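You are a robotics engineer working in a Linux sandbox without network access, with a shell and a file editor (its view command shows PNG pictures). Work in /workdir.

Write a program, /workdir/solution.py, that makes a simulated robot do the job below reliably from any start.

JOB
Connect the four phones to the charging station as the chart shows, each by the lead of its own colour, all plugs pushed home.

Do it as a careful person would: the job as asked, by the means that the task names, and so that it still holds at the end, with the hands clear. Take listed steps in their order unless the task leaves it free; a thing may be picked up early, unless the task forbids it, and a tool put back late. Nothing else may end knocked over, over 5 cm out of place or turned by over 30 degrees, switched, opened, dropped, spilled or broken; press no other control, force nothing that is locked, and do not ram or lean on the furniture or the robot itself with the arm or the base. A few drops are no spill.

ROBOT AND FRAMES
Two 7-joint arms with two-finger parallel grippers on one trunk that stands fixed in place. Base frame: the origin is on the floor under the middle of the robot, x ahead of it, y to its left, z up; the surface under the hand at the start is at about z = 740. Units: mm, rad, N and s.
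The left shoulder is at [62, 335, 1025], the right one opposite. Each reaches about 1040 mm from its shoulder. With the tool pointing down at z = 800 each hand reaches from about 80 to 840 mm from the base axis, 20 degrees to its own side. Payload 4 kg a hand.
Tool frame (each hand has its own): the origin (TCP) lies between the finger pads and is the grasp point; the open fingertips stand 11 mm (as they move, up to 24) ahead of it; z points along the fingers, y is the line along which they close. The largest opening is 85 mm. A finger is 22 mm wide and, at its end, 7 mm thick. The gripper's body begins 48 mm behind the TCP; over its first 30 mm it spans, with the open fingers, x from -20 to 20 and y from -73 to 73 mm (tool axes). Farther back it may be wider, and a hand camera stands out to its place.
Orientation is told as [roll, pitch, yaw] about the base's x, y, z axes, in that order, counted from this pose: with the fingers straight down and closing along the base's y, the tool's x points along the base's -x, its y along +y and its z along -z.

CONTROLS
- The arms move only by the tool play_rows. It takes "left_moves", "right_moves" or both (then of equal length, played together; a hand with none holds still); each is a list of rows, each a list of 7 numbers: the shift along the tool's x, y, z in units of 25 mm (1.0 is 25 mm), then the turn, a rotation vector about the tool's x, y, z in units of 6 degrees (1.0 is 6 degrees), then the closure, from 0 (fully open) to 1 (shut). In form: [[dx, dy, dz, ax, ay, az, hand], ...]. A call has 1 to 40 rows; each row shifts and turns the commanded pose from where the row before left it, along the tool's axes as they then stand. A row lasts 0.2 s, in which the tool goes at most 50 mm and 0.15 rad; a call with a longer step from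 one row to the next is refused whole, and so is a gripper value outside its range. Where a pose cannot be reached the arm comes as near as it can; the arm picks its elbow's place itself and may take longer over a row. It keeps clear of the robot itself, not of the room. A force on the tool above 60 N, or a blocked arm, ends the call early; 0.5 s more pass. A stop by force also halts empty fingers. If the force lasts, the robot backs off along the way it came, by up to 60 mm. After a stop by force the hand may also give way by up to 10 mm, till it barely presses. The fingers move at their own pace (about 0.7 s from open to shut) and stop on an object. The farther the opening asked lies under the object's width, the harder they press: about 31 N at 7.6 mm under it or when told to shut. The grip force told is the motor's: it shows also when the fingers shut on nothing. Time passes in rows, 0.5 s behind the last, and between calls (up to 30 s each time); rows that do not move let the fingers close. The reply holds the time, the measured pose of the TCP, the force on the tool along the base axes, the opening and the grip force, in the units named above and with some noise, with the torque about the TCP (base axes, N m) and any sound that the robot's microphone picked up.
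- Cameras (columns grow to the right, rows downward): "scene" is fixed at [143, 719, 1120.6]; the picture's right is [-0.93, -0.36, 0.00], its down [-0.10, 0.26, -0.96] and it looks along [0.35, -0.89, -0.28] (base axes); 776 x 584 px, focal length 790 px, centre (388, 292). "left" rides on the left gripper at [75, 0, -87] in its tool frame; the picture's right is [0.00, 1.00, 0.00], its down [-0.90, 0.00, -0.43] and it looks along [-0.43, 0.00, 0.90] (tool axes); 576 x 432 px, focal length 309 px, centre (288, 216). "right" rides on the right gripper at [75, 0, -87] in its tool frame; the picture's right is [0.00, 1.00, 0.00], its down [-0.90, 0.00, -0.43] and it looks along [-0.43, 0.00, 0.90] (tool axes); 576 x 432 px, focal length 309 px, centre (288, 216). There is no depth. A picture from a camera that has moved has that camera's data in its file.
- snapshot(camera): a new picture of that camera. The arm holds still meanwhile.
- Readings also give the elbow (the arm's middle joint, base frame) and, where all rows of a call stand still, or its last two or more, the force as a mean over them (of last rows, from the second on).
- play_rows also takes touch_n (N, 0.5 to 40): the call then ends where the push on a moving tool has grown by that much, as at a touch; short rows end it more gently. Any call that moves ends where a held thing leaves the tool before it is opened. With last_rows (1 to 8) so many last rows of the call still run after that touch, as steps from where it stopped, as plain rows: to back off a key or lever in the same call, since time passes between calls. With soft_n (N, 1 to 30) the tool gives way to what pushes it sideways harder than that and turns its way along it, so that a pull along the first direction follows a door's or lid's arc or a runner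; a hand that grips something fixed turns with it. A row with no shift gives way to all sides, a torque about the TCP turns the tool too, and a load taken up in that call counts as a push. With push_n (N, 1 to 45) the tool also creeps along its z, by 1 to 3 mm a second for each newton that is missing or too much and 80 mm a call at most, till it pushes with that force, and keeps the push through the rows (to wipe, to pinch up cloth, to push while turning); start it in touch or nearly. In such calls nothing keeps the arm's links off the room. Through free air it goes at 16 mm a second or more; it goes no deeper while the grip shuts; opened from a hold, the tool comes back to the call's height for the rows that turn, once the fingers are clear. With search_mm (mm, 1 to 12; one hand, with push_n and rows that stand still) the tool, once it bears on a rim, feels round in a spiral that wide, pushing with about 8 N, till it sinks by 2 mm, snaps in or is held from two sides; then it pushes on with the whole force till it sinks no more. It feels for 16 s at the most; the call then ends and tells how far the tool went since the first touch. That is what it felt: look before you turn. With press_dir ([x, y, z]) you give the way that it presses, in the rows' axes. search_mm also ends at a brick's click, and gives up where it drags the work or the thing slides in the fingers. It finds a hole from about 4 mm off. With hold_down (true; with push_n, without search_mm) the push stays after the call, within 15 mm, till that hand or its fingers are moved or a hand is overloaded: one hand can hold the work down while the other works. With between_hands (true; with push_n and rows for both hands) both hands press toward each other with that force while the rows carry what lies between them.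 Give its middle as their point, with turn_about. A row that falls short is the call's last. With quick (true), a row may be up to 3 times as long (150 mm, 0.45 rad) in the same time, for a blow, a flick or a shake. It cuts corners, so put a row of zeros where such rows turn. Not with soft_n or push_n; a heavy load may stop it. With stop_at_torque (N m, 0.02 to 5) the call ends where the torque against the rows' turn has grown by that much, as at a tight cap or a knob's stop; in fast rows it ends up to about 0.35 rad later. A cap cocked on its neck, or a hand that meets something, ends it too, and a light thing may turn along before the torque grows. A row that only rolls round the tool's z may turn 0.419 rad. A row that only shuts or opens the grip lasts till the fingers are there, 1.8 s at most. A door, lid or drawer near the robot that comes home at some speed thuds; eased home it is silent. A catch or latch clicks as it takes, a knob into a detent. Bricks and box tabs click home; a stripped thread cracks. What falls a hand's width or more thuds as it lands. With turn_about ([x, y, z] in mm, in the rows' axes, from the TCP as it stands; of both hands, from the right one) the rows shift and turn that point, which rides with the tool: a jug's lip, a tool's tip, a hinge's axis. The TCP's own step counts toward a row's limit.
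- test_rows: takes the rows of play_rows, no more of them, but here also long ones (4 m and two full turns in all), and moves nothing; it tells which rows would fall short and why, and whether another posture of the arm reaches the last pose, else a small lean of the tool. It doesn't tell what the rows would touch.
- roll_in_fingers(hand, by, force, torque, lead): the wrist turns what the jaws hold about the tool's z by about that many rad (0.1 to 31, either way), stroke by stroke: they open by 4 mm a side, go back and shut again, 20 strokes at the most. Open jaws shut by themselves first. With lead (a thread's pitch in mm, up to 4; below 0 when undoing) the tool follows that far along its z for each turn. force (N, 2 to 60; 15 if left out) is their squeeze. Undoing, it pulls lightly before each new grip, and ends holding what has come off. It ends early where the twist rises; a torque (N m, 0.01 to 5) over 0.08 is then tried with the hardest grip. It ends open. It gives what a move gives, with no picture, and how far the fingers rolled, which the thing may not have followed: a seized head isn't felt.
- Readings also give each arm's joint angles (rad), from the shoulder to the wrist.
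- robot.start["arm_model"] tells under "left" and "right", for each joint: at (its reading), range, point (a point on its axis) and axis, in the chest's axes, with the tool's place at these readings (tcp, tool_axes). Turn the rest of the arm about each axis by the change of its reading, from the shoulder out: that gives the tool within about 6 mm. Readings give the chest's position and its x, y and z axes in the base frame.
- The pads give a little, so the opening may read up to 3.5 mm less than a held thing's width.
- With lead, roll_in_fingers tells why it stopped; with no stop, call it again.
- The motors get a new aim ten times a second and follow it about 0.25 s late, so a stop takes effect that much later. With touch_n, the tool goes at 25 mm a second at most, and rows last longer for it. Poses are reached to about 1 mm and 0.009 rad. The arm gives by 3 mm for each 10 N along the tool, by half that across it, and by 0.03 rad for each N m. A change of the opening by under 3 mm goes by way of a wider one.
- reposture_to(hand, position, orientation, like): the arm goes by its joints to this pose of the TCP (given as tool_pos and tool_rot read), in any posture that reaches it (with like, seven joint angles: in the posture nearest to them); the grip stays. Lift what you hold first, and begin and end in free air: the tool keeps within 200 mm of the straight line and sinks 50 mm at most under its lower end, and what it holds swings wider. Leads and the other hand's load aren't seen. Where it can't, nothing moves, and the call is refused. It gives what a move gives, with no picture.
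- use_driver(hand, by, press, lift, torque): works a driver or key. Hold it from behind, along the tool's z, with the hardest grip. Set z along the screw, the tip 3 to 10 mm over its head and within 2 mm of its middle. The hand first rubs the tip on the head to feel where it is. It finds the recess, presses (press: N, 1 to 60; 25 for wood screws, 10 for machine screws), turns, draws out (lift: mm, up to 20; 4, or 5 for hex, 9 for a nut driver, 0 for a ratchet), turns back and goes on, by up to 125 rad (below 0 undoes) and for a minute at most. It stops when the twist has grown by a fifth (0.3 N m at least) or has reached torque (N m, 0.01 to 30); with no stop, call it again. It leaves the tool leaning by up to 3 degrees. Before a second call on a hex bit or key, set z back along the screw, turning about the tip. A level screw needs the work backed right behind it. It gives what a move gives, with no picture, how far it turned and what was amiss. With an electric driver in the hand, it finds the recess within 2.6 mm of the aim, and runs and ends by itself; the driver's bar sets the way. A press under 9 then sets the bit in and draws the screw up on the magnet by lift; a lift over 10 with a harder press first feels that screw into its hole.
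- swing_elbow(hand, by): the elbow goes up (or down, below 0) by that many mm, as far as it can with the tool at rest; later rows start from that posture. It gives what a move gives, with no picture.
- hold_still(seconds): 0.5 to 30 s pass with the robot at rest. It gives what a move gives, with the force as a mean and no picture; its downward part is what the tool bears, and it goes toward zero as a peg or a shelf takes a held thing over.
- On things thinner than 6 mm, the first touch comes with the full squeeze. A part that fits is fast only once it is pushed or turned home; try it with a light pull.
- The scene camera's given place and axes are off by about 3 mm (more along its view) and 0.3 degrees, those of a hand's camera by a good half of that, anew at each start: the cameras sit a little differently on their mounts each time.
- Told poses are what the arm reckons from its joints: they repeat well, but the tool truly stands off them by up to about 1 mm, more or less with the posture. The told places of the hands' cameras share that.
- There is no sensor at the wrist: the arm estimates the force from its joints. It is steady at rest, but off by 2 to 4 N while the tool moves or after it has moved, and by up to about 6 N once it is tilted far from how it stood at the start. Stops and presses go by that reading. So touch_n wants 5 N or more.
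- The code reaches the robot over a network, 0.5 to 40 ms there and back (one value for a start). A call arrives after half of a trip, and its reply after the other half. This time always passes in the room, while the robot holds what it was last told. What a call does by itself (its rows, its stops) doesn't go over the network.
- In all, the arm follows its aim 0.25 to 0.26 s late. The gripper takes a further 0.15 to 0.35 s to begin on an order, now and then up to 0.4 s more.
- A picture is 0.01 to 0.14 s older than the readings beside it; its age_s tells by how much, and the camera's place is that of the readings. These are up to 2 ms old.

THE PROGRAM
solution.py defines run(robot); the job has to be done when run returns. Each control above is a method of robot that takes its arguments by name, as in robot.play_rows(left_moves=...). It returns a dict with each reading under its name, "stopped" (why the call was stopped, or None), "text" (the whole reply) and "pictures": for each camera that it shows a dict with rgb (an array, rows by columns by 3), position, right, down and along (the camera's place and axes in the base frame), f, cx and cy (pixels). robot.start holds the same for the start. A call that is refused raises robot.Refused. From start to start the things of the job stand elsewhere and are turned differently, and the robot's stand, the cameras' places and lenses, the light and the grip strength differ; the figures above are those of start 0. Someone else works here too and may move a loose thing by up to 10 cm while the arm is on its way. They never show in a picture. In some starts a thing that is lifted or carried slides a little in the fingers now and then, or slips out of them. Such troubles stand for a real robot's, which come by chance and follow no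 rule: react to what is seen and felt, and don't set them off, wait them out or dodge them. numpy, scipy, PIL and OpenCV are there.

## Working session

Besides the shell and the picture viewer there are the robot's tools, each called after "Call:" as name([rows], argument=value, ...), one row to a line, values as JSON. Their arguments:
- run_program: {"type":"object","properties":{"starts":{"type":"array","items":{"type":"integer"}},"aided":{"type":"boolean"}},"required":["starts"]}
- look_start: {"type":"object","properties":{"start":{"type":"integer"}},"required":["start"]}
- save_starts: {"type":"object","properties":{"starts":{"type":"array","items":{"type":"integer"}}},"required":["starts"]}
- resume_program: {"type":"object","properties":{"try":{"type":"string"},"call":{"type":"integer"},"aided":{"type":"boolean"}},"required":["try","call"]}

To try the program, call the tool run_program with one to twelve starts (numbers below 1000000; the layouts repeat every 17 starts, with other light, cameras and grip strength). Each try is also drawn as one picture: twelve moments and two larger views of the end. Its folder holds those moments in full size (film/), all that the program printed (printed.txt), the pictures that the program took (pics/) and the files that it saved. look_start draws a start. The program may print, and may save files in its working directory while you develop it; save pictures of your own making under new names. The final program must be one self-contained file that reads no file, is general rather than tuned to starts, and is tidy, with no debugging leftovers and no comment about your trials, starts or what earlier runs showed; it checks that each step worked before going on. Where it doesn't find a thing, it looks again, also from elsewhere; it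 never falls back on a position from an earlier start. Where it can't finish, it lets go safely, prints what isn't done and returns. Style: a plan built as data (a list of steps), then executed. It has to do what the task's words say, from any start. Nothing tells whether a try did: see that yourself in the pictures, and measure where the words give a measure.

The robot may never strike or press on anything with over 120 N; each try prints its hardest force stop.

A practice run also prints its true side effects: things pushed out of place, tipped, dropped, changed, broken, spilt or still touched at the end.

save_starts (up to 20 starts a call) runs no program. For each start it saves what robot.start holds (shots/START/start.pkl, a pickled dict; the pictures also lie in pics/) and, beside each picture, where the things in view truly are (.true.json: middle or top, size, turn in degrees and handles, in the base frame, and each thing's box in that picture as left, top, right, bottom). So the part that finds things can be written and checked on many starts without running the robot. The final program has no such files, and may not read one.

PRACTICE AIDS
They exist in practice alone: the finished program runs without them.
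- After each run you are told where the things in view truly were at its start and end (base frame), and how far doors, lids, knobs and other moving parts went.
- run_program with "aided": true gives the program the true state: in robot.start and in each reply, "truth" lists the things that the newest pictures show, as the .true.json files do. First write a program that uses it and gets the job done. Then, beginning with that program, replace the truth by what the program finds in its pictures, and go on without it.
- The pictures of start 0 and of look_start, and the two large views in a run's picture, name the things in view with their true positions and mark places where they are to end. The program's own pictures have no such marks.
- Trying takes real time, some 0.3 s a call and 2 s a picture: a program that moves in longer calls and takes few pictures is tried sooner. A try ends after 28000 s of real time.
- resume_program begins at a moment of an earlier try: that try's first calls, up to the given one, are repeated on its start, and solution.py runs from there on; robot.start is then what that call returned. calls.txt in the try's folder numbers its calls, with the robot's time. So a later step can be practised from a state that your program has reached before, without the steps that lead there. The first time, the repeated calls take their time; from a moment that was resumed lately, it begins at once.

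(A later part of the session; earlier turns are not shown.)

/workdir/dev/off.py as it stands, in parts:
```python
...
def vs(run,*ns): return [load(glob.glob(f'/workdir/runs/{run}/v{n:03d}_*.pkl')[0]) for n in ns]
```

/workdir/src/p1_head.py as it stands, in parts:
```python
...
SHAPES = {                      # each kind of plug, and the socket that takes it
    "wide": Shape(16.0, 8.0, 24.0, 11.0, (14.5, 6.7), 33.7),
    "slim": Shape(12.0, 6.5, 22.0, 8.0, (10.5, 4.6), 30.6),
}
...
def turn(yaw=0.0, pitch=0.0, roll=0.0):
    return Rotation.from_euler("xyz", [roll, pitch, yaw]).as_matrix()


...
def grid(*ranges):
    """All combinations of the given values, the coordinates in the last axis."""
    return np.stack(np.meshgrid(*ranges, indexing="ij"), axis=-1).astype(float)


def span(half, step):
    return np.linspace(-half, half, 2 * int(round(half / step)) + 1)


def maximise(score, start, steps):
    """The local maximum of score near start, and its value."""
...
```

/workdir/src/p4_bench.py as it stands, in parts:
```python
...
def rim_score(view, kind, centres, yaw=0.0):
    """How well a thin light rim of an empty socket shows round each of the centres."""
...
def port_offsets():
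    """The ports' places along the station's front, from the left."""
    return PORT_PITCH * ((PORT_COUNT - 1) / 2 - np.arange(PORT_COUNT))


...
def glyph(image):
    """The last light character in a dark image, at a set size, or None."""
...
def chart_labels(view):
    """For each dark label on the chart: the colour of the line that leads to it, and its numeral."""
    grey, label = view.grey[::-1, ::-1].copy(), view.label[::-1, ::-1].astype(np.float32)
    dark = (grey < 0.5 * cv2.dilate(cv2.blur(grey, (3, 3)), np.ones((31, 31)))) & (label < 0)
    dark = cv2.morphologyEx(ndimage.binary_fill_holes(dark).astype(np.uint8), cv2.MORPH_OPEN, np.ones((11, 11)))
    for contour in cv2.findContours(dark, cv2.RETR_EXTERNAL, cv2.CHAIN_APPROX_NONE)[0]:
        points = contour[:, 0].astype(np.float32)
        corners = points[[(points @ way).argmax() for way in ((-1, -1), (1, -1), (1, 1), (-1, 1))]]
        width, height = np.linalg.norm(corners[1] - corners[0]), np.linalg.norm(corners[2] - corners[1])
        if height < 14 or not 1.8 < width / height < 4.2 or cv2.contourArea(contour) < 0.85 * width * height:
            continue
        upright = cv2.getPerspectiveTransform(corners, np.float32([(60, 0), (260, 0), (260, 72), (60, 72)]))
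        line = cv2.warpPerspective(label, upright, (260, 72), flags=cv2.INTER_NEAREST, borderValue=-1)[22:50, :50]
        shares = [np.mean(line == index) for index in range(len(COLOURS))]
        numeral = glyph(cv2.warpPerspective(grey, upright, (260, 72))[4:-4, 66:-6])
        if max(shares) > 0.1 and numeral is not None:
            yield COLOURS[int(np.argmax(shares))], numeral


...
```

```bash
cd /workdir && cat dev/hook.py dev/e7.py dev/off.py dev/mont.py dev/geo.py
```

```text
# ======== development hook
import pickle as _pk, time as _time
np.set_printoptions(precision=2,suppress=True,linewidth=200)
_N=[0]; _LOG=open('log.txt','w'); _TR={}
def dbg(*a): print(*a,file=_LOG,flush=True)
_look0=Arm.look; _go0=Arm.go
def _look(self,in_tool_axes=False):
    import sys
    rb=self.robot
    class W:
        def snapshot(s,**k):
            s.L=rb.snapshot(**k); return s.L
    w=W(); self.robot=w
    try: v=_look0(self,in_tool_axes)
    finally: self.robot=rb
    f=sys._getframe(1)
    while f.f_code.co_name in ('look_from','<listcomp>','<genexpr>'): f=f.f_back
    _N[0]+=1; name='v%03d_%s_%s'%(_N[0],self.side[0],f.f_code.co_name)
    tr={}
    for t in w.L.get('truth') or []:
        if 'plug' in t['name'] or 'phone' in t['name']:
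            tr[t['name']]=(((np.array(t['centre'])-self.origin)@self.frame).round(1).tolist(),t['yaw']+90,t['tilt'],t['foot_top_z'][0]-740,t['foot_top_z'][1]-740)
    _TR.update(tr)
    _pk.dump(dict(rgb=v.rgb.astype(np.uint8),position=v.position,axes=v.axes,focal=v.focal,centre=v.centre+.5,mat=v.mat,pose=self.pose,width=self.width,origin=self.origin,frame=self.frame,truth=tr,side=self.side),open(name+'.pkl','wb'))
    dbg('  LOOK',name)
    return v
def _go(self,*poses,**k):
    ok=_go0(self,*poses,**k); r=self.reading
    dbg('    go %s t=%.1f'%(self.side[0],r['t']),poses[-1],'err',(self.pose-poses[-1])*[1,1,1,100,100,100],'F',r[self.side+'_force'],'w',self.width,r.get('heard',''),'' if ok else 'NOT OK '+r['text'].split('\n')[-1]+str(r[self.side+'_joint angles']))
    return ok
Arm.look=_look; Arm.go=_go
def run(robot):
    L,R=Arm(robot,'left'),Arm(robot,'right')
    for a in (L,R): a.take_posture([400.,a.sign*260.,1100.])
    R.go(pose_of([380,-430,320],-0.3))
    v=L.look_from([400,0,510])
    ph={c:find_phone(v,c) for c in COLOURS}; dbg(ph)
    P=np.array(sorted([p[0] for p in ph.values()],key=lambda p:p[1]))
    o=np.r_[P.mean(0),0]; yaw=bearing(P[-1]-P[0])-np.pi/2
    for a in (L,R): a.set_frame(o,yaw)
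    for a in (L,R):
        a.go(camera_at([-240,a.sign*100,160]))
        v=a.look(True); a.camera_shift,a.camera_turn=mount_error(v,a.width); a.mat=v.mat
        vs=[a.look_from([-90,0,170],pitch=-0.2),a.look_from([-140,0,110],pitch=-0.7)]
        st=find_station(vs); a.set_frame(*st)
        print(a.side,st[0],a.origin,np.degrees(bearing(a.frame[:,0])).round(2))
        num=port_numerals(a.look())
        a.look_from([-140,a.sign*168,110],pitch=-0.7); a.look_from([-90,a.sign*168,170],pitch=-0.2)
        if a is R: print(read_chart(a.look_from([-130,0,290],pitch=-0.9),num))
        for u,y in ((-70,0),(-210,0),(-210,210),(-70,210)): a.look_from([u,a.sign*y,250],pitch=0.25)
        a.go(pose_of([-150,a.sign*430,320],a.sign*0.3))
import sys,glob,pickle; sys.path.insert(0,'/workdir/dev')
from mont import mont
for _f in sorted(glob.glob('/workdir/src/p*.py')): exec(compile(open(_f).read(),_f,'exec'))
np.set_printoptions(precision=2,suppress=True,linewidth=200)
def toolview(f):
    d=pickle.load(open(f,'rb')); h=list(d['pictures'])[0]; p=d['pictures'][h]
    r=d[h+'_tool_rot']; R=tool_axes(r[2],r[1],r[0]); t=np.array(d[h+'_tool_pos'])
    ax=np.array([p['right'],p['down'],p['along']])
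    return View(p['rgb'],R.T@(p['position']-t),ax@R,p['f'],(p['cx'],p['cy'])),d[h+'_width'],R,t,h,d
def load(f):
    d=pickle.load(open(f,'rb')); v=View(d['rgb'],d['position'],d['axes'],d['focal'],d['centre'],d['mat']); v.d=d; return v
def vs(run,*ns): return [load(glob.glob(f'/workdir/runs/{run}/v{n:03d}_*.pkl')[0]) for n in ns]
import sys,pickle,glob,numpy as np,cv2
from PIL import Image
def load(f):
    if f.endswith('.png'): return np.array(Image.open(f).convert('RGB'))
    d=pickle.load(open(f,'rb'))
    if 'pictures' in d: return list(d['pictures'].values())[0]['rgb']
    return d['rgb']
def mont(ims,cols,out,sc=1,labels=None):
    ims=[cv2.resize(i,None,fx=sc,fy=sc,interpolation=cv2.INTER_CUBIC if sc>1 else cv2.INTER_AREA) for i in ims]
    h=max(i.shape[0] for i in ims); w=max(i.shape[1] for i in ims)
    M=np.zeros((h*((len(ims)+cols-1)//cols),w*cols,3),np.uint8)
    for k,i in enumerate(ims):
        i=i.copy()
        if labels: cv2.putText(i,labels[k],(3,14),0,0.45,(255,0,255),1)
        M[k//cols*h:k//cols*h+i.shape[0],k%cols*w:k%cols*w+i.shape[1]]=i
    Image.fromarray(M).save(out)
if __name__=='__main__':
    out,cols,sc=sys.argv[1],int(sys.argv[2]),float(sys.argv[3])
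    fs=sys.argv[4:]
    mont([load(f) for f in fs],cols,out,sc,[f.split('/')[-1][:-4] for f in fs])
import numpy as np,cv2,pickle,json
from PIL import Image
def pk(f):
    if f.endswith('.png'):
        p={k:(np.array(v) if isinstance(v,list) else v) for k,v in json.load(open(f[:-4]+'.json')).items()}; p['rgb']=np.array(Image.open(f).convert('RGB')); return p
    return list(pickle.load(open(f,'rb'))['pictures'].values())[0]
def proj(p,P):
    d=np.asarray(P,float)-p['position']; z=d@p['along']
    return np.stack([p['cx']+p['f']*(d@p['right'])/z,p['cy']+p['f']*(d@p['down'])/z],-1)-0.5
def ray(p,u,v):
    d=p['along']+p['right']*(u+.5-p['cx'])/p['f']+p['down']*(v+.5-p['cy'])/p['f']; return d/np.linalg.norm(d)
def tri(obs):
    A=np.zeros((3,3));b=np.zeros(3)
    for p,u,v in obs:
        d=ray(p,u,v);M=np.eye(3)-np.outer(d,d);A+=M;b+=M@p['position']
    X=np.linalg.solve(A,b); return X.round(2),[(proj(p,X)-[u,v]).round(1) for p,u,v in obs]
def rect(p,o,eu,ev,w,h,s):
    U,V=np.meshgrid(np.arange(int(w*s))/s,np.arange(int(h*s))/s)
    q=proj(p,np.array(o)+U[...,None]*np.array(eu)+V[...,None]*np.array(ev)).astype(np.float32)
    return cv2.remap(p['rgb'],q[...,0],q[...,1],cv2.INTER_CUBIC)
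```

View /workdir/start0/pics/000_scene.png

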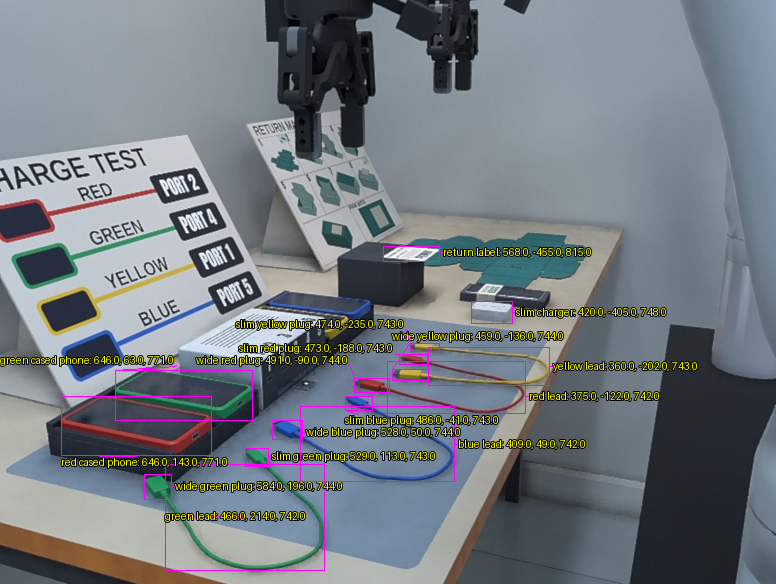

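View /workdir/start0/pics/000_left.png

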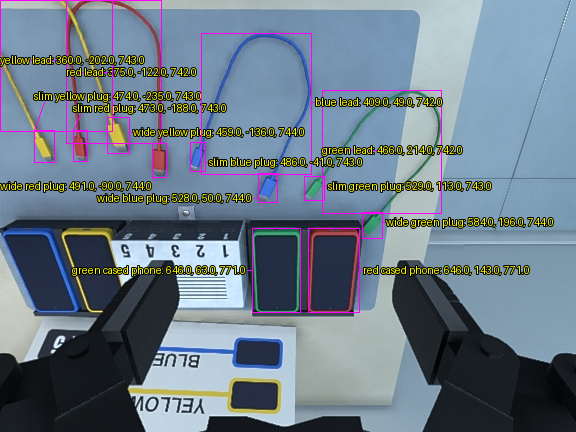

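```bash
cd /workdir && python3 - <<'E'
import re
s=open('src/p4_bench.py').read()
s=s.replace("""        numeral = glyph(cv2.warpPerspective(grey, upright, (260, 72))[4:-4, 66:-6])
        if max(shares) > 0.1 and numeral is not None:
""","""        text = cv2.warpPerspective(grey, upright, (260, 72))[4:-4, 66:-6]
        ground, letters = np.percentile(text[12:-12, 20:-20], [15, 85])
        numeral = glyph(text)
        if max(shares) > 0.1 and letters > 2 * ground + 20 and numeral is not None:
""")
open('src/p4_bench.py','w').write(s)
E
cat src/p[1-4]*.py dev/e7.py dev/hook.py > solution.py; ls runs/007_start9 | head -100; cat dev/e5.py | head -120
```

```text
calls.txt
film
film.png
pics
printed.txt
s001_over_left.pkl
s002_over_right.pkl
s003_chart1.pkl
s004_chart2.pkl
s005_ports_right.pkl
s006_socks_right.pkl
s007_fingers_right.pkl
s008_ports_left.pkl
s009_socks_left.pkl
s010_fingers_left.pkl
s011_over_left.pkl
s012_over_right.pkl
s013_nadir_wide_yellow.pkl
s014_pre_wide_yellow.pkl
s015_grip_wide_yellow.pkl
s016_aim_wide_yellow.pkl
s017_probe_wide_yellow.pkl
s018_done_wide_yellow.pkl
s019_over_left.pkl
s020_over_right.pkl
s021_nadir_slim_yellow.pkl
s022_pre_slim_yellow.pkl
s023_grip_slim_yellow.pkl
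s024_aim_slim_yellow.pkl
s025_probe_slim_yellow.pkl
s026_done_slim_yellow.pkl
s027_over_left.pkl
s028_over_right.pkl
s029_nadir_slim_green.pkl
s030_pre_slim_green.pkl
s031_grip_slim_green.pkl
s032_aim_slim_green.pkl
s033_probe_slim_green.pkl
s034_done_slim_green.pkl
s035_over_left.pkl
s036_over_right.pkl
s037_nadir_slim_blue.pkl
s038_pre_slim_blue.pkl
s039_grip_slim_blue.pkl
s040_aim_slim_blue.pkl
s041_probe_slim_blue.pkl
s042_done_slim_blue.pkl
s043_over_left.pkl
s044_over_right.pkl
s045_nadir_wide_blue.pkl
s046_pre_wide_blue.pkl
s047_grip_wide_blue.pkl
s048_aim_wide_blue.pkl
s049_probe_wide_blue.pkl
s050_done_wide_blue.pkl
s051_over_left.pkl
s052_over_right.pkl
s053_nadir_slim_red.pkl
s054_pre_slim_red.pkl
s055_grip_slim_red.pkl
s056_aim_slim_red.pkl
s057_probe_slim_red.pkl
s058_done_slim_red.pkl
s059_over_left.pkl
s060_over_right.pkl
s061_nadir_wide_red.pkl
s062_pre_wide_red.pkl
s063_grip_wide_red.pkl
s064_aim_wide_red.pkl
s065_probe_wide_red.pkl
s066_done_wide_red.pkl
s067_over_left.pkl
s068_over_right.pkl
s069_nadir_wide_green.pkl
s070_pre_wide_green.pkl
s071_grip_wide_green.pkl
s072_aim_wide_green.pkl
s073_probe_wide_green.pkl
s074_done_wide_green.pkl
s075_over_left.pkl
s076_over_right.pkl
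solution.py
CAM=np.array([75,0,-87.])
def camto(b,c,pitch,yaw=0,g=None):
    R=rpy2R([0,pitch,yaw]); b.go(np.array(c)-R@CAM,R,g=g)
def run(robot):
    A={'left':H(robot,'left'),'right':H(robot,'right')}
    T={t['name']:t for t in robot.start['truth']}
    for c,o in (('green',128),('red',208),('yellow',-128),('blue',-208)):
        if c+' cased phone' in T: t=T[c+' cased phone']; fx=t['centre'][0]-70; yc=t['centre'][1]-o
    sg={'left':1,'right':-1}
    def park(h): A[h].go([400,sg[h]*420,1000],R0,g=0)
    def over(tag):
        for h in A: camto(A[h],[fx-110,yc+sg[h]*150,1080],0.25,g=0)
        T={}
        for h in A:
            for t in A[h].snap('over_'+h)['truth']: T[t['name']]=t
        return T
    T=over('0')
    park('left'); b=A['right']
    camto(b,[fx-150,yc,1050],-0.9); b.snap('chart1')
    camto(b,[fx-20,yc-100,1000],-0.7); b.snap('chart2')
    camto(b,[fx-150,yc,900],-0.35); b.snap('ports_right')
    camto(b,[fx-150,yc-168,900],-0.35); b.snap('socks_right')
    camto(b,[fx-250,yc-100,930],0); b.snap('fingers_right')
    park('right'); b=A['left']
    camto(b,[fx-150,yc,900],-0.35); b.snap('ports_left')
    camto(b,[fx-150,yc+168,900],-0.35); b.snap('socks_left')
    camto(b,[fx-250,yc+100,930],0); b.snap('fingers_left')
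    if SURVEY: return
    port={'red':2,'green':4,'yellow':1,'blue':5}; ph={'green':128,'red':208,'yellow':-128,'blue':-208}
    todo=[(k,c) for c in port for k in ('wide','slim')]
    while todo:
        T=over('x')
        print(' | '.join(f"{n[:-5]} {t['centre'][0]-fx:.0f},{t['centre'][1]-yc:.0f} {t['yaw']+90:.0f} t{t['tilt']-90} {t['foot_top_z'][0]-740:.0f}-{t['foot_top_z'][1]-740:.0f}" for n,t in T.items() if 'plug' in n and tuple(n.split()[:2]) in todo))
        todo=[x for x in todo if '%s %s plug'%x in T]
        k,c=max(todo,key=lambda x:T['%s %s plug'%x]['centre'][0]); todo.remove((k,c)); name=f'{k} {c}'
        t=T[name+' plug']
        P=np.array([fx-1,yc+(3-port[c])*32,773.7]) if k=='wide' else np.array([fx,yc+ph[c],770.])
        far=lambda h:max(np.hypot(q[0]-62,q[1]-335*sg[h]) for q in (P,t['centre']))
        h=min(A,key=far); b=A[h]; park('left' if h=='right' else 'right')
        a=np.radians((t['yaw']+180)%180-90); back=8 if k=='wide' else 6
        g=np.array(t['centre'][:2])-back*np.array([np.cos(a),np.sin(a)])
        camto(b,[*(g-10*np.array([np.cos(a),np.sin(a)])),935],0,a,g=0.0); b.snap('nadir_'+k+'_'+c)
        b.go([*g,830],g=0.69 if k=='wide' else 0.74); b.go([*g,790]); b.snap('pre_'+k+'_'+c)
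        b.go([*g,775],step=10); b.go([*g,764.5],step=3,touch_n=8); b.grip(1.0)
        tip=np.array([-(back+t['size'][2]/2),0,b.pose()[0][2]-740-(4 if k=='wide' else 3.3)]); print(name,h,'far',int(far(h)),'tip',tip,b.info())
        b.snap('grip_'+k+'_'+c)
        b.go([*g,815],step=15)
        W=P-[14,0,0]-R0@tip
        b.go([W[0]-10,W[1],815],R0,step=20); b.go(W,step=15); print('  ',b.Ts(name,'aim_'+k+'_'+c))
        b.go(P+[5,0,0]-R0@tip,step=3); d=b.pt(tip)-P; print('   probe',d,b.info()); b.snap('probe_'+k+'_'+c)
        b.go(P+[18 if k=='wide' else 14,0,0]-R0@tip,step=2); d=b.pt(tip)-P; print('   push',d,b.info())
        b.go(b.cp+[b.pose()[0][0]-b.cp[0]+1,0,0],step=3); b.grip(0.72 if k=='wide' else 0.77)
        b.go(b.cp+[-3,0,45],step=15); print('  ',b.Ts(name,'done_'+k+'_'+c))
        b.go(b.cp+[0,0,80])
    T=over('x')
```

Call:
run_program(starts=[0,3,4,6,9,13], aided=true)

```text
start 0: the program ran to its end; ended at 61 s after 47 calls; force stops 0; side effects: none; picture: runs/009_start0/film.png
truly, at the start (base frame, mm): red lead middle [375.0, -122.0, 742.0]; wide red plug middle [491.0, -90.0, 744.0], turned -99.0 degrees; slim red plug middle [473.0, -188.0, 743.0], turned -99.0 degrees; green lead middle [466.0, 214.0, 742.0]; wide green plug middle [584.0, 196.0, 744.0], turned -123.0 degrees; slim green plug middle [529.0, 113.0, 743.0], turned -124.0 degrees; yellow lead middle [360.0, -202.0, 743.0]; wide yellow plug middle [459.0, -136.0, 744.0], turned -81.0 degrees; slim yellow plug middle [474.0, -235.0, 743.0], turned -81.0 degrees; blue lead middle [409.0, 49.0, 742.0]; wide blue plug middle [528.0, 50.0, 744.0], turned -114.0 degrees; slim blue plug middle [486.0, -41.0, 743.0], turned -114.0 degrees; return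 label middle [568.0, -455.0, 815.0], turned -90.0 degrees; green cased phone middle [646.0, 63.0, 771.0], turned -90.0 degrees; red cased phone middle [646.0, 143.0, 771.0], turned -90.0 degrees; slim charger middle [420.0, -405.0, 748.0], turned 0.0 degrees
truly, at the end (base frame, mm): red lead middle [375.0, -122.0, 742.0]; wide red plug middle [491.0, -90.0, 744.0], turned -99.0 degrees; slim red plug middle [473.0, -188.0, 743.0], turned -99.0 degrees; green lead middle [466.0, 214.0, 742.0]; wide green plug middle [584.0, 196.0, 744.0], turned -123.0 degrees; slim green plug middle [529.0, 113.0, 743.0], turned -124.0 degrees; yellow lead middle [360.0, -202.0, 743.0]; wide yellow plug middle [459.0, -136.0, 744.0], turned -81.0 degrees; slim yellow plug middle [474.0, -235.0, 743.0], turned -81.0 degrees; blue lead middle [409.0, 49.0, 742.0]; wide blue plug middle [528.0, 50.0, 744.0], turned -114.0 degrees; slim blue plug middle [486.0, -41.0, 743.0], turned -114.0 degrees; return label middle [568.0, -455.0, 815.0], turned -90.0 degrees; foam-packed phone middle [420.0, -495.0, 748.0], turned 0.0 degrees; slim charger middle [420.0, -405.0, 748.0], turned 0.0 degrees; teal mailer left inner wall middle [447.0, -600.0, 741.0], turned to -0.0 degrees (shut 90.0, open 0.0)
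truly, parts that move: teal mailer left inner wall turns from 90 (shut) to 0 (open) degrees: -0 at the start, -0 to -0 on the way, -0 at the end
left [0.97 0.72 0.58] [574.95 -65.02 740.58] 0.18
right [-0.1   0.76 -0.38] [573.88 -64.97 739.62] -0.07
{'blue': 4, 'yellow': 0, 'green': 3, 'red': 1}

start 3: the program ran to its end; ended at 76 s after 47 calls; force stops 0; side effects: none; picture: runs/009_start3/film.png
truly, at the start (base frame, mm): red lead middle [269.0, -187.0, 742.0]; wide red plug middle [329.0, -84.0, 744.0], turned -55.0 degrees; slim red plug middle [386.0, -166.0, 743.0], turned -55.0 degrees; green lead middle [341.0, 53.0, 742.0]; wide green plug middle [451.0, 97.0, 744.0], turned -93.0 degrees; slim green plug middle [445.0, -2.0, 743.0], turned -93.0 degrees; yellow lead middle [352.0, -315.0, 742.0]; wide yellow plug middle [451.0, -249.0, 744.0], turned -81.0 degrees; slim yellow plug middle [466.0, -348.0, 743.0], turned -81.0 degrees; blue lead middle [331.0, 88.0, 743.0]; wide blue plug middle [442.0, 131.0, 744.0], turned -93.0 degrees; slim blue plug middle [436.0, 32.0, 743.0], turned -93.0 degrees; return label middle [468.0, -455.0, 815.0], turned -90.0 degrees; blue cased phone middle [546.0, -273.0, 771.0], turned -90.0 degrees; label feeder middle [516.0, -455.0, 777.0], turned -90.0 degrees; yellow cased phone middle [546.0, -193.0, 771.0], turned -90.0 degrees
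truly, at the end (base frame, mm): red lead middle [269.0, -187.0, 742.0]; wide red plug middle [329.0, -84.0, 744.0], turned -55.0 degrees; slim red plug middle [386.0, -166.0, 743.0], turned -55.0 degrees; green lead middle [341.0, 53.0, 742.0]; wide green plug middle [451.0, 97.0, 744.0], turned -93.0 degrees; slim green plug middle [445.0, -2.0, 743.0], turned -93.0 degrees; yellow lead middle [352.0, -315.0, 742.0]; wide yellow plug middle [451.0, -249.0, 744.0], turned -81.0 degrees; slim yellow plug middle [466.0, -348.0, 743.0], turned -81.0 degrees; blue lead middle [331.0, 88.0, 743.0]; wide blue plug middle [442.0, 131.0, 744.0], turned -93.0 degrees; slim blue plug middle [436.0, 32.0, 743.0], turned -93.0 degrees; return label middle [468.0, -455.0, 815.0], turned -90.0 degrees; foam-packed phone middle [320.0, -495.0, 748.0], turned 0.0 degrees; slim charger middle [320.0, -405.0, 748.0], turned 0.0 degrees; teal mailer left inner wall middle [347.0, -600.0, 741.0], turned to -0.0 degrees (shut 90.0, open 0.0)
truly, parts that move: teal mailer left inner wall turns from 90 (shut) to 0 (open) degrees: -0 at the start, -0 to -0 on the way, -0 at the end
left [-3.2  -2.8   0.48] [475.21 -66.17 740.48] 0.22
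right [-3.9  -1.75  0.6 ] [474.52 -65.12 740.6 ] -0.14
{'blue': 4, 'yellow': 0, 'green': 3, 'red': 1}

start 4: the program ran to its end; ended at 60 s after 47 calls; force stops 0; side effects: none; picture: runs/009_start4/film.png
truly, at the start (base frame, mm): red lead middle [377.0, 19.0, 744.0]; wide red plug middle [477.0, 96.0, 744.0], turned -87.0 degrees; slim red plug middle [481.0, -4.0, 743.0], turned -87.0 degrees; green lead middle [329.0, 271.0, 742.0]; wide green plug middle [448.0, 278.0, 744.0], turned -112.0 degrees; slim green plug middle [410.0, 185.0, 743.0], turned -112.0 degrees; yellow lead middle [316.0, -61.0, 741.0]; wide yellow plug middle [423.0, -8.0, 744.0], turned -89.0 degrees; slim yellow plug middle [425.0, -108.0, 743.0], turned -89.0 degrees; blue lead middle [436.0, 69.0, 746.0]; wide blue plug middle [540.0, 88.0, 744.0], turned -94.0 degrees; slim blue plug middle [533.0, -12.0, 744.0], turned -94.0 degrees; return label middle [568.0, -355.0, 815.0], turned -90.0 degrees; blue cased phone middle [646.0, -173.0, 771.0], turned -90.0 degrees; slim charger middle [420.0, -305.0, 748.0], turned 0.0 degrees; yellow cased phone middle [646.0, -93.0, 771.0], turned -90.0 degrees
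truly, at the end (base frame, mm): red lead middle [377.0, 19.0, 744.0]; wide red plug middle [477.0, 96.0, 744.0], turned -87.0 degrees; slim red plug middle [481.0, -4.0, 743.0], turned -87.0 degrees; green lead middle [329.0, 271.0, 742.0]; wide green plug middle [448.0, 278.0, 744.0], turned -112.0 degrees; slim green plug middle [410.0, 185.0, 743.0], turned -112.0 degrees; yellow lead middle [316.0, -61.0, 741.0]; wide yellow plug middle [423.0, -8.0, 744.0], turned -89.0 degrees; slim yellow plug middle [425.0, -108.0, 743.0], turned -89.0 degrees; blue lead middle [436.0, 69.0, 746.0]; wide blue plug middle [540.0, 88.0, 744.0], turned -94.0 degrees; slim blue plug middle [533.0, -12.0, 744.0], turned -94.0 degrees; return label middle [568.0, -355.0, 815.0], turned -90.0 degrees; foam-packed phone middle [420.0, -395.0, 748.0], turned 0.0 degrees; slim charger middle [420.0, -305.0, 748.0], turned 0.0 degrees; teal mailer left inner wall middle [447.0, -500.0, 741.0], turned to -0.0 degrees (shut 90.0, open 0.0)
truly, parts that move: teal mailer left inner wall turns from 90 (shut) to 0 (open) degrees: -0 at the start, -0 to -0 on the way, -0 at the end
left [-2.35  0.28  0.11] [575.73  34.19 740.11] -0.05
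right [-3.06  1.33  0.5 ] [575.04  35.25 740.5 ] 0.1
{'blue': 4, 'yellow': 0, 'green': 3, 'red': 1}

start 6: the program ran to its end; ended at 74 s after 47 calls; force stops 0; side effects: none; picture: runs/009_start6/film.png
truly, at the start (base frame, mm): red lead middle [311.0, 89.0, 744.0]; wide red plug middle [407.0, 160.0, 744.0], turned -78.0 degrees; slim red plug middle [426.0, 62.0, 744.0], turned -80.0 degrees; green lead middle [322.0, 247.0, 743.0]; wide green plug middle [397.0, 341.0, 744.0], turned -62.0 degrees; slim green plug middle [439.0, 250.0, 743.0], turned -66.0 degrees; yellow lead middle [316.0, -8.0, 743.0]; wide yellow plug middle [434.0, -16.0, 744.0], turned -117.0 degrees; slim yellow plug middle [387.0, -104.0, 743.0], turned -119.0 degrees; blue lead middle [337.0, 144.0, 743.0]; wide blue plug middle [434.0, 204.0, 745.0], turned -87.0 degrees; slim blue plug middle [453.0, 107.0, 743.0], turned -84.0 degrees; red cased phone middle [596.0, 293.0, 771.0], turned -90.0 degrees; return label middle [518.0, -305.0, 815.0], turned -90.0 degrees; green cased phone middle [596.0, 213.0, 771.0], turned -90.0 degrees; blue cased phone middle [596.0, -123.0, 771.0], turned -90.0 degrees
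truly, at the end (base frame, mm): red lead middle [311.0, 89.0, 744.0]; wide red plug middle [407.0, 160.0, 744.0], turned -78.0 degrees; slim red plug middle [426.0, 62.0, 744.0], turned -80.0 degrees; green lead middle [322.0, 247.0, 743.0]; wide green plug middle [397.0, 341.0, 744.0], turned -62.0 degrees; slim green plug middle [439.0, 250.0, 743.0], turned -66.0 degrees; yellow lead middle [316.0, -8.0, 743.0]; wide yellow plug middle [434.0, -16.0, 744.0], turned -117.0 degrees; slim yellow plug middle [387.0, -104.0, 743.0], turned -119.0 degrees; blue lead middle [337.0, 144.0, 743.0]; wide blue plug middle [434.0, 204.0, 745.0], turned -87.0 degrees; slim blue plug middle [453.0, 107.0, 743.0], turned -84.0 degrees; return label middle [518.0, -305.0, 815.0], turned -90.0 degrees; foam-packed phone middle [370.0, -345.0, 748.0], turned 0.0 degrees; slim charger middle [370.0, -255.0, 748.0], turned 0.0 degrees; teal mailer left inner wall middle [397.0, -450.0, 741.0], turned to -0.0 degrees (shut 90.0, open 0.0)
truly, parts that move: teal mailer left inner wall turns from 90 (shut) to 0 (open) degrees: -0 at the start, -0 to -0 on the way, -0 at the end
left [ 1.96 -0.94  0.21] [523.57  84.86 740.21] 0.17
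right [ 3.68 -0.21 -0.11] [525.29  85.58 739.89] -0.07
{'blue': 4, 'yellow': 0, 'green': 3, 'red': 1}

start 9: the program crashed; ended at 18 s after 11 calls; force stops 0; side effects: none; picture: runs/009_start9/film.png
truly, at the start (base frame, mm): red lead middle [299.0, -32.0, 742.0]; wide red plug middle [404.0, 16.0, 744.0], turned -87.0 degrees; slim red plug middle [409.0, -84.0, 743.0], turned -92.0 degrees; green lead middle [337.0, 200.0, 742.0]; wide green plug middle [406.0, 297.0, 744.0], turned -60.0 degrees; slim green plug middle [455.0, 210.0, 743.0], turned -60.0 degrees; yellow lead middle [379.0, -45.0, 743.0]; wide yellow plug middle [494.0, -7.0, 744.0], turned -98.0 degrees; slim yellow plug middle [479.0, -106.0, 743.0], turned -98.0 degrees; blue lead middle [317.0, 0.0, 743.0]; wide blue plug middle [423.0, 52.0, 744.0], turned -89.0 degrees; slim blue plug middle [426.0, -48.0, 743.0], turned -89.0 degrees; return label middle [518.0, -355.0, 815.0], turned -90.0 degrees; red cased phone middle [596.0, 243.0, 771.0], turned -90.0 degrees; green cased phone middle [596.0, 163.0, 771.0], turned -90.0 degrees; blue cased phone middle [596.0, -173.0, 771.0], turned -90.0 degrees
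truly, at the end (base frame, mm): red lead middle [299.0, -32.0, 742.0]; wide red plug middle [404.0, 16.0, 744.0], turned -87.0 degrees; slim red plug middle [409.0, -84.0, 743.0], turned -92.0 degrees; green lead middle [337.0, 200.0, 742.0]; wide green plug middle [406.0, 297.0, 744.0], turned -60.0 degrees; slim green plug middle [455.0, 210.0, 743.0], turned -60.0 degrees; yellow lead middle [379.0, -45.0, 743.0]; wide yellow plug middle [494.0, -7.0, 744.0], turned -98.0 degrees; slim yellow plug middle [479.0, -106.0, 743.0], turned -98.0 degrees; blue lead middle [317.0, 0.0, 743.0]; wide blue plug middle [423.0, 52.0, 744.0], turned -89.0 degrees; slim blue plug middle [426.0, -48.0, 743.0], turned -89.0 degrees; green cased phone middle [596.0, 163.0, 771.0], turned -90.0 degrees; yellow cased phone middle [596.0, -93.0, 771.0], turned -90.0 degrees; red cased phone middle [596.0, 243.0, 771.0], turned -90.0 degrees; blue cased phone middle [596.0, -173.0, 771.0], turned -90.0 degrees
truly, parts that move: teal mailer left inner wall turns from 90 (shut) to 0 (open) degrees: -0 at the start, -0 to -0 on the way, -0 at the end; teal mailer left wall top turns from 90 (shut) to 0 (open) degrees: -0 at the start, -0 to -0 on the way, -0 at the end
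Traceback (most recent call last):
  File "solution.py", line 433, in run
    st=find_station(vs); a.set_frame(*st)
                         ~~~~~~~~~~~^^^^^
TypeError: <run_path>.Arm.set_frame() argument after * must be an iterable, not NoneType

start 13: the program ran to its end; ended at 59 s after 47 calls; force stops 0; side effects: none; picture: runs/009_start13/film.png
truly, at the start (base frame, mm): red lead middle [382.0, -9.0, 743.0]; wide red plug middle [497.0, 22.0, 744.0], turned -100.0 degrees; slim red plug middle [479.0, -77.0, 743.0], turned -100.0 degrees; green lead middle [495.0, 351.0, 742.0]; wide green plug middle [613.0, 336.0, 744.0], turned -122.0 degrees; slim green plug middle [560.0, 252.0, 743.0], turned -122.0 degrees; yellow lead middle [309.0, -95.0, 741.0]; wide yellow plug middle [395.0, -13.0, 744.0], turned -71.0 degrees; slim yellow plug middle [427.0, -107.0, 743.0], turned -71.0 degrees; blue lead middle [431.0, 156.0, 742.0]; wide blue plug middle [536.0, 211.0, 744.0], turned -87.0 degrees; slim blue plug middle [541.0, 111.0, 743.0], turned -87.0 degrees; red cased phone middle [646.0, 243.0, 771.0], turned -90.0 degrees; green cased phone middle [646.0, 163.0, 771.0], turned -90.0 degrees; yellow cased phone middle [646.0, -93.0, 771.0], turned -90.0 degrees; return label middle [568.0, -355.0, 815.0], turned -90.0 degrees
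truly, at the end (base frame, mm): red lead middle [382.0, -9.0, 743.0]; wide red plug middle [497.0, 22.0, 744.0], turned -100.0 degrees; slim red plug middle [479.0, -77.0, 743.0], turned -100.0 degrees; green lead middle [495.0, 351.0, 742.0]; wide green plug middle [613.0, 336.0, 744.0], turned -122.0 degrees; slim green plug middle [560.0, 252.0, 743.0], turned -122.0 degrees; yellow lead middle [309.0, -95.0, 741.0]; wide yellow plug middle [395.0, -13.0, 744.0], turned -71.0 degrees; slim yellow plug middle [427.0, -107.0, 743.0], turned -71.0 degrees; blue lead middle [431.0, 156.0, 742.0]; wide blue plug middle [536.0, 211.0, 744.0], turned -87.0 degrees; slim blue plug middle [541.0, 111.0, 743.0], turned -87.0 degrees; return label middle [568.0, -355.0, 815.0], turned -90.0 degrees; foam-packed phone middle [420.0, -395.0, 748.0], turned 0.0 degrees; slim charger middle [420.0, -305.0, 748.0], turned 0.0 degrees; teal mailer left inner wall middle [447.0, -500.0, 741.0], turned to -0.0 degrees (shut 90.0, open 0.0)
truly, parts that move: teal mailer left inner wall turns from 90 (shut) to 0 (open) degrees: -0 at the start, -0 to -0 on the way, -0 at the end
left [-2.22  0.85 -0.45] [574.82  35.7  739.55] -0.23
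right [-2.23  0.56  0.55] [574.82  35.41 740.55] 0.03
{'blue': 4, 'yellow': 0, 'green': 3, 'red': 1}
```

```bash
cd /workdir && cat runs/009_start9/log.txt; cat runs/009_start3/log.txt | cut -c1-200; python3 dev/mont.py v/a.png 2 1 runs/009_start9/v00*.pkl
```

```text
    go r t=6.2 [ 380.  -430.   320.    -0.3    0.     0. ] err [-0.4  0.1  0.2  0.2  0.   0.5] F [0.5, 0.6, 0.1] w 85.3  
    go l t=8.9 [475.   0. 423.   0.   0.   0.] err [ 0.3  1.6  0.7 -0.2  0.3  0.2] F [-0.3, 0.8, -2.8] w 85.3  
  LOOK v001_l_run
{'red': (array([523.31, 243.88]), np.float64(-0.002785691004730413)), 'green': (array([523.22, 163.47]), np.float64(-0.0032736576425003716)), 'yellow': (array([522.3, -93.7]), np.float64(-0.0006254857194887802)), 'blue': (array([ 519.1 , -172.07]), np.float64(-0.0025773074762729144))}
    go l t=13.5 [-165.  100.   73.    0.    0.    0.] err [-0.01  0.34 -0.5   0.11  0.   -0.2 ] F [0.8, 0.3, -1.1] w 85.3  
  LOOK v002_l_run
    go l t=15.9 [ 0.79  0.   99.63  0.   -0.2   0.  ] err [-0.48  1.01  0.57  0.31 -0.3   0.  ] F [0.6, -1.4, 0.1] w 85.3  
  LOOK v003_l_run
    go l t=17.9 [-26.59   0.    91.78   0.    -0.7    0.  ] err [-0.3   0.44 -0.48  0.11  0.2   0.3 ] F [1.4, 1.0, -1.9] w 85.3  
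  LOOK v004_l_run
    go r t=20.6 [ 380.  -430.   320.    -0.3    0.     0. ] err [-0.4 -0.2  0.1 -0.2 -0.4 -0.2] F [-0.2, -1.0, 0.5] w 85.1  
    go l t=23.3 [475.   0. 423.   0.   0.   0.] err [ 0.4  0.2  0.6  0.2 -0.4 -0.2] F [0.2, 0.9, -2.0] w 85.1  
  LOOK v001_l_run
{'red': (array([477.95, 143.96]), np.float64(0.003206224785016394)), 'green': (array([478.42,  63.88]), np.float64(0.0014672578494307636)), 'yellow': (array([ 480.24, -191.95]), np.float64(0.003068219
    go l t=27.6 [-165.  100.   73.    0.    0.    0.] err [ 0.36  0.43 -0.2   0.21 -0.2  -0.2 ] F [0.8, 0.7, -0.5] w 85.1  
  LOOK v002_l_run
    go l t=29.5 [ 0.79  0.   99.63  0.   -0.2   0.  ] err [ 0.59  0.68 -0.83  0.21  0.3   0.4 ] F [1.4, 0.5, -2.8] w 85.1  
  LOOK v003_l_run
    go l t=31.1 [-26.59   0.    91.78   0.    -0.7    0.  ] err [ 0.47 -0.18 -0.68  0.21  0.    0.  ] F [0.9, 1.4, -1.9] w 85.1  
  LOOK v004_l_run
  LOOK v005_l_run
    go l t=36.4 [-26.59 168.    91.78   0.    -0.7    0.  ] err [ 0.22 -0.22 -0.25 -0.39 -0.2   0.  ] F [2.6, 1.1, -0.8] w 85.1  
  LOOK v006_l_run
    go l t=38.5 [  0.79 168.    99.63   0.    -0.2    0.  ] err [ 0.45  0.87 -0.11 -0.09 -0.2   0.2 ] F [0.4, 1.7, -0.5] w 85.1  
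  LOOK v007_l_run
    go l t=40.2 [-18.86   0.   147.15   0.     0.25   0.  ] err [ 0.34  0.65 -0.53  0.31  0.1   0.3 ] F [0.6, -1.8, -0.3] w 85.1  
  LOOK v008_l_run
    go l t=41.6 [-158.86    0.    147.15    0.      0.25    0.  ] err [ 0.45  1.19 -0.43  0.51 -0.2  -0.2 ] F [0.5, 0.1, -0.7] w 85.1  
  LOOK v009_l_run
    go l t=43.4 [-158.86  210.    147.15    0.      0.25    0.  ] err [-0.25  0.59 -0.13  0.31  0.1  -0.3 ] F [0.3, -1.5, -0.9] w 85.1  
  LOOK v010_l_run
    go l t=44.8 [-18.86 210.   147.15   0.     0.25   0.  ] err [ 0.16  0.95 -0.83  0.31  0.6   0.2 ] F [2.0, -0.1, -0.6] w 85.1  
  LOOK v011_l_run
    go l t=47.9 [-150.   430.   320.     0.3    0.     0. ] err [-0.26 -0.34  0.42  0.01 -0.3   0.  ] F [1.1, -0.1, -1.1] w 85.1  
    go r t=51.0 [-165. -100.   73.    0.    0.    0.] err [ 0.59 -0.37  0.3  -0.39  0.   -0.1 ] F [-1.9, 0.5, -1.2] w 85.1  
  LOOK v012_r_run
    go r t=53.5 [ 0.79  0.   99.63  0.   -0.2   0.  ] err [-0.31  0.28  0.87 -0.19  0.3  -0.2 ] F [-0.5, 0.5, -0.4] w 85.1  
  LOOK v013_r_run
    go r t=55.9 [-26.59   0.    91.78   0.    -0.7    0.  ] err [-0.73 -0.48  0.32 -0.39  0.2   0.  ] F [-1.5, 1.8, -1.6] w 85.1  
  LOOK v014_r_run
  LOOK v015_r_run
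    go r t=61.4 [ -26.59 -168.     91.78    0.     -0.7     0.  ] err [ 0.29 39.65  0.73  0.25  0.2  -0.2 ] F [-1.9, 1.8, -2.0] w 85.1  NOT OK chest axes: [[1.0, 0.0, 0.0], [0.0, 1.0, 0.0], [0.0, 0.0,
  LOOK v016_r_run
    go r t=63.7 [   0.79 -168.     99.63    0.     -0.2     0.  ] err [ 0.91  0.52  0.27 -0.15 -0.3   0.5 ] F [-2.0, 1.3, -0.2] w 85.1  
  LOOK v017_r_run
    go r t=66.3 [-15.23   0.   294.67   0.    -0.9    0.  ] err [ 0.91 -1.22 -0.97 -0.25 -0.3   0.  ] F [-0.8, 1.3, -0.8] w 85.1  
  LOOK v018_r_run
    go r t=69.5 [-18.86   0.   147.15   0.     0.25   0.  ] err [0.74 0.27 0.16 0.05 0.   0.2 ] F [-0.9, -1.1, -0.5] w 85.1  
  LOOK v019_r_run
    go r t=70.9 [-158.86    0.    147.15    0.      0.25    0.  ] err [ 0.44 -0.18 -0.24 -0.05 -0.4   0.  ] F [-1.7, -0.3, -1.3] w 85.1  
  LOOK v020_r_run
    go r t=72.5 [-158.86 -210.    147.15    0.      0.25    0.  ] err [ 0.26  0.12 -0.94  0.05  0.    0.7 ] F [-1.2, 1.7, -0.9] w 85.1  
  LOOK v021_r_run
    go r t=73.9 [ -18.86 -210.    147.15    0.      0.25    0.  ] err [ 0.66 -0.03 -1.34  0.05  0.3   0.4 ] F [-1.9, 0.3, -1.2] w 85.1  
  LOOK v022_r_run
    go r t=75.9 [-150.  -430.   320.    -0.3    0.     0. ] err [-0.64 -0.26 -0.9  -0.35 -0.3   0.3 ] F [-0.8, 1.0, -0.1] w 85.1  
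```

View /workdir/v/a.png

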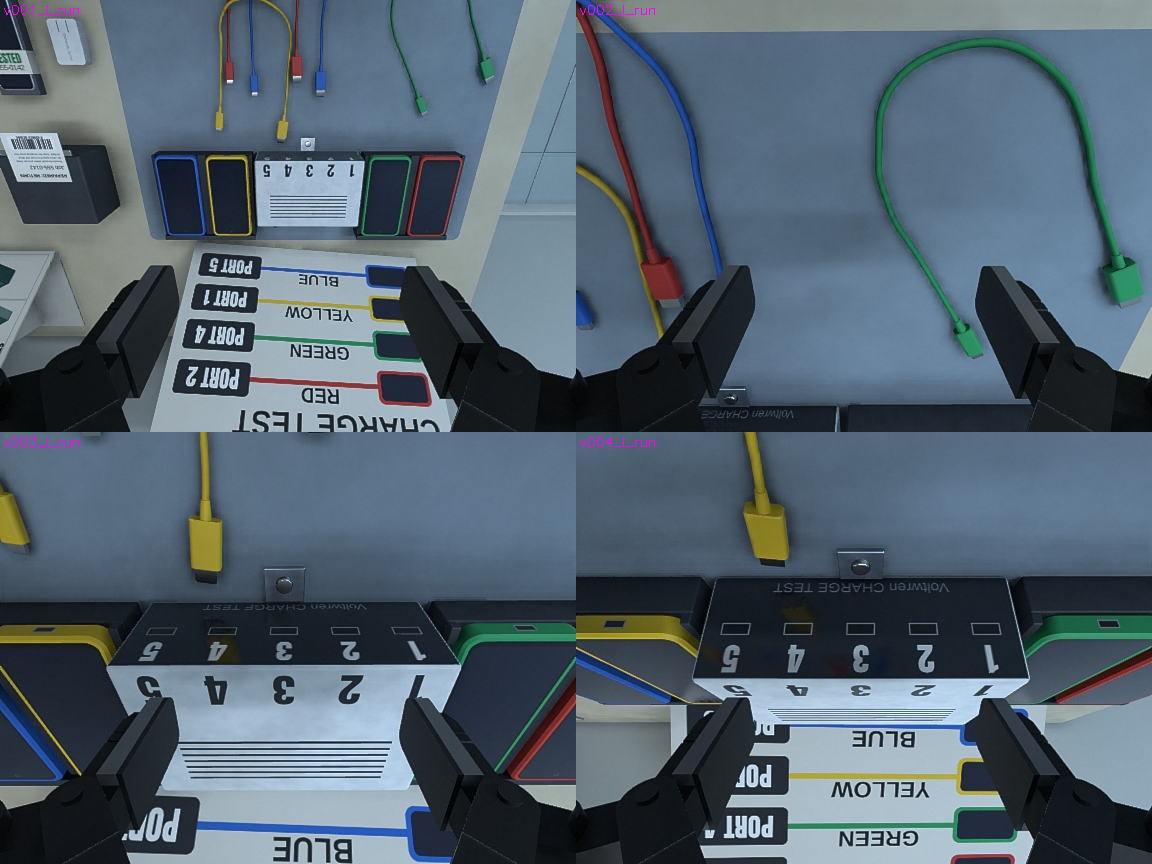

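```bash
cd /workdir && grep -n "NOT OK" runs/009_*/log.txt | cut -c1-400; sed -n 30,36p runs/009_start3/calls.txt | cut -c1-500; cat > /tmp/t.py <<'E'
exec(open('/workdir/dev/off.py').read())
for r in (0,3,4,6,9,13):
  for ns in ((3,4),(13,14)):
    if r==9 and ns[0]>3: continue
    views=vs(f'009_start{r}',*ns)
    ports = grid([0], port_offsets(), [SHAPES["wide"].socket_z]).reshape(-1, 3)
    def score(origins, yaw=0.0):
        centres = origins[..., None, :] + ports @ turn(yaw).T
        return np.array([rim_score(view, "wide", centres, yaw) for view in views])
    origins = grid(span(8, 1), span(6, 1), span(6, 1)).reshape(-1, 3)
    s=score(origins).mean(axis=2).min(axis=0)
    guess = origins[s.argmax()]
    pose, _ = maximise(lambda p: score(p[:3], p[3]).mean(), np.r_[guess, 0], [0.5, 0.5, 0.5, 0.01])
    print(r,guess,s.max().round(2),pose,score(pose[:3],pose[3]).ravel())
E
python3 /tmp/t.py
```

```text
runs/009_start3/log.txt:32:    go r t=61.4 [ -26.59 -168.     91.78    0.     -0.7     0.  ] err [ 0.29 39.65  0.73  0.25  0.2  -0.2 ] F [-1.9, 1.8, -2.0] w 85.1  NOT OK chest axes: [[1.0, 0.0, 0.0], [0.0, 1.0, 0.0], [0.0, 0.0, 1.0]][0.134, 0.668, -0.672, 2.529, 2.169, 0.956, 0.422]
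30 55.9 s play_rows
31 56.0 s snapshot
32 58.3 s snapshot
33 61.4 s play_rows
34 61.4 s snapshot
35 63.7 s play_rows
36 63.7 s snapshot
0 [1. 1. 0.] 0.24 [0.97 0.72 0.58 0.01] [0.73 0.63 0.78 0.58 0.68 0.9  0.92 0.91 0.9  0.89]
0 [ 0.  1. -1.] 0.37 [-0.1   0.76 -0.38  0.01] [0.79 0.9  0.81 0.9  0.75 0.92 0.92 0.95 0.95 0.93]
3 [-3. -3.  0.] 0.28 [-3.2  -2.8   0.48  0.01] [0.49 0.57 0.39 0.37 0.43 0.81 0.78 0.79 0.76 0.67]
3 [-4. -2.  1.] 0.4 [-3.9  -1.75  0.6  -0.  ] [0.38 0.49 0.58 0.59 0.5  0.83 0.78 0.65 0.49 0.38]
4 [-2.  1.  0.] 0.06 [-2.35  0.28  0.11  0.01] [0.42 0.41 0.37 0.38 0.26 0.7  0.73 0.7  0.78 0.69]
4 [-4.  1.  1.] 0.04 [-3.06  1.33  0.5   0.01] [0.42 0.5  0.47 0.43 0.36 0.67 0.75 0.71 0.8  0.73]
6 [ 2. -1.  0.] 0.34 [ 1.96 -0.94  0.21  0.01] [0.88 0.79 0.85 0.76 0.66 0.93 0.92 0.89 0.8  0.65]
6 [ 4.  0. -1.] 0.18 [ 3.68 -0.21 -0.11  0.01] [0.28 0.34 0.36 0.33 0.31 0.64 0.65 0.61 0.55 0.47]
9 [ 1. -2.  0.] 0.26 [ 0.91 -1.58  0.17  0.  ] [0.22 0.59 0.76 0.55 0.18 0.74 0.82 0.5  0.31 0.04]
13 [-2.  1. -1.] 0.34 [-2.22  0.85 -0.45  0.  ] [0.56 0.55 0.49 0.45 0.46 0.73 0.79 0.83 0.84 0.75]
13 [-2.  1.  0.] 0.14 [-2.23  0.56  0.55  0.01] [0.47 0.44 0.43 0.47 0.3  0.82 0.81 0.81 0.71 0.63]
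```

```bash
cd /workdir && python3 dev/mont.py v/a.png 3 0.9 runs/009_start6/v0{21,09,10,22,08,11}_*.pkl runs/007_start6/s0{29,45,69}_nadir*
```

```text
(no output)
```

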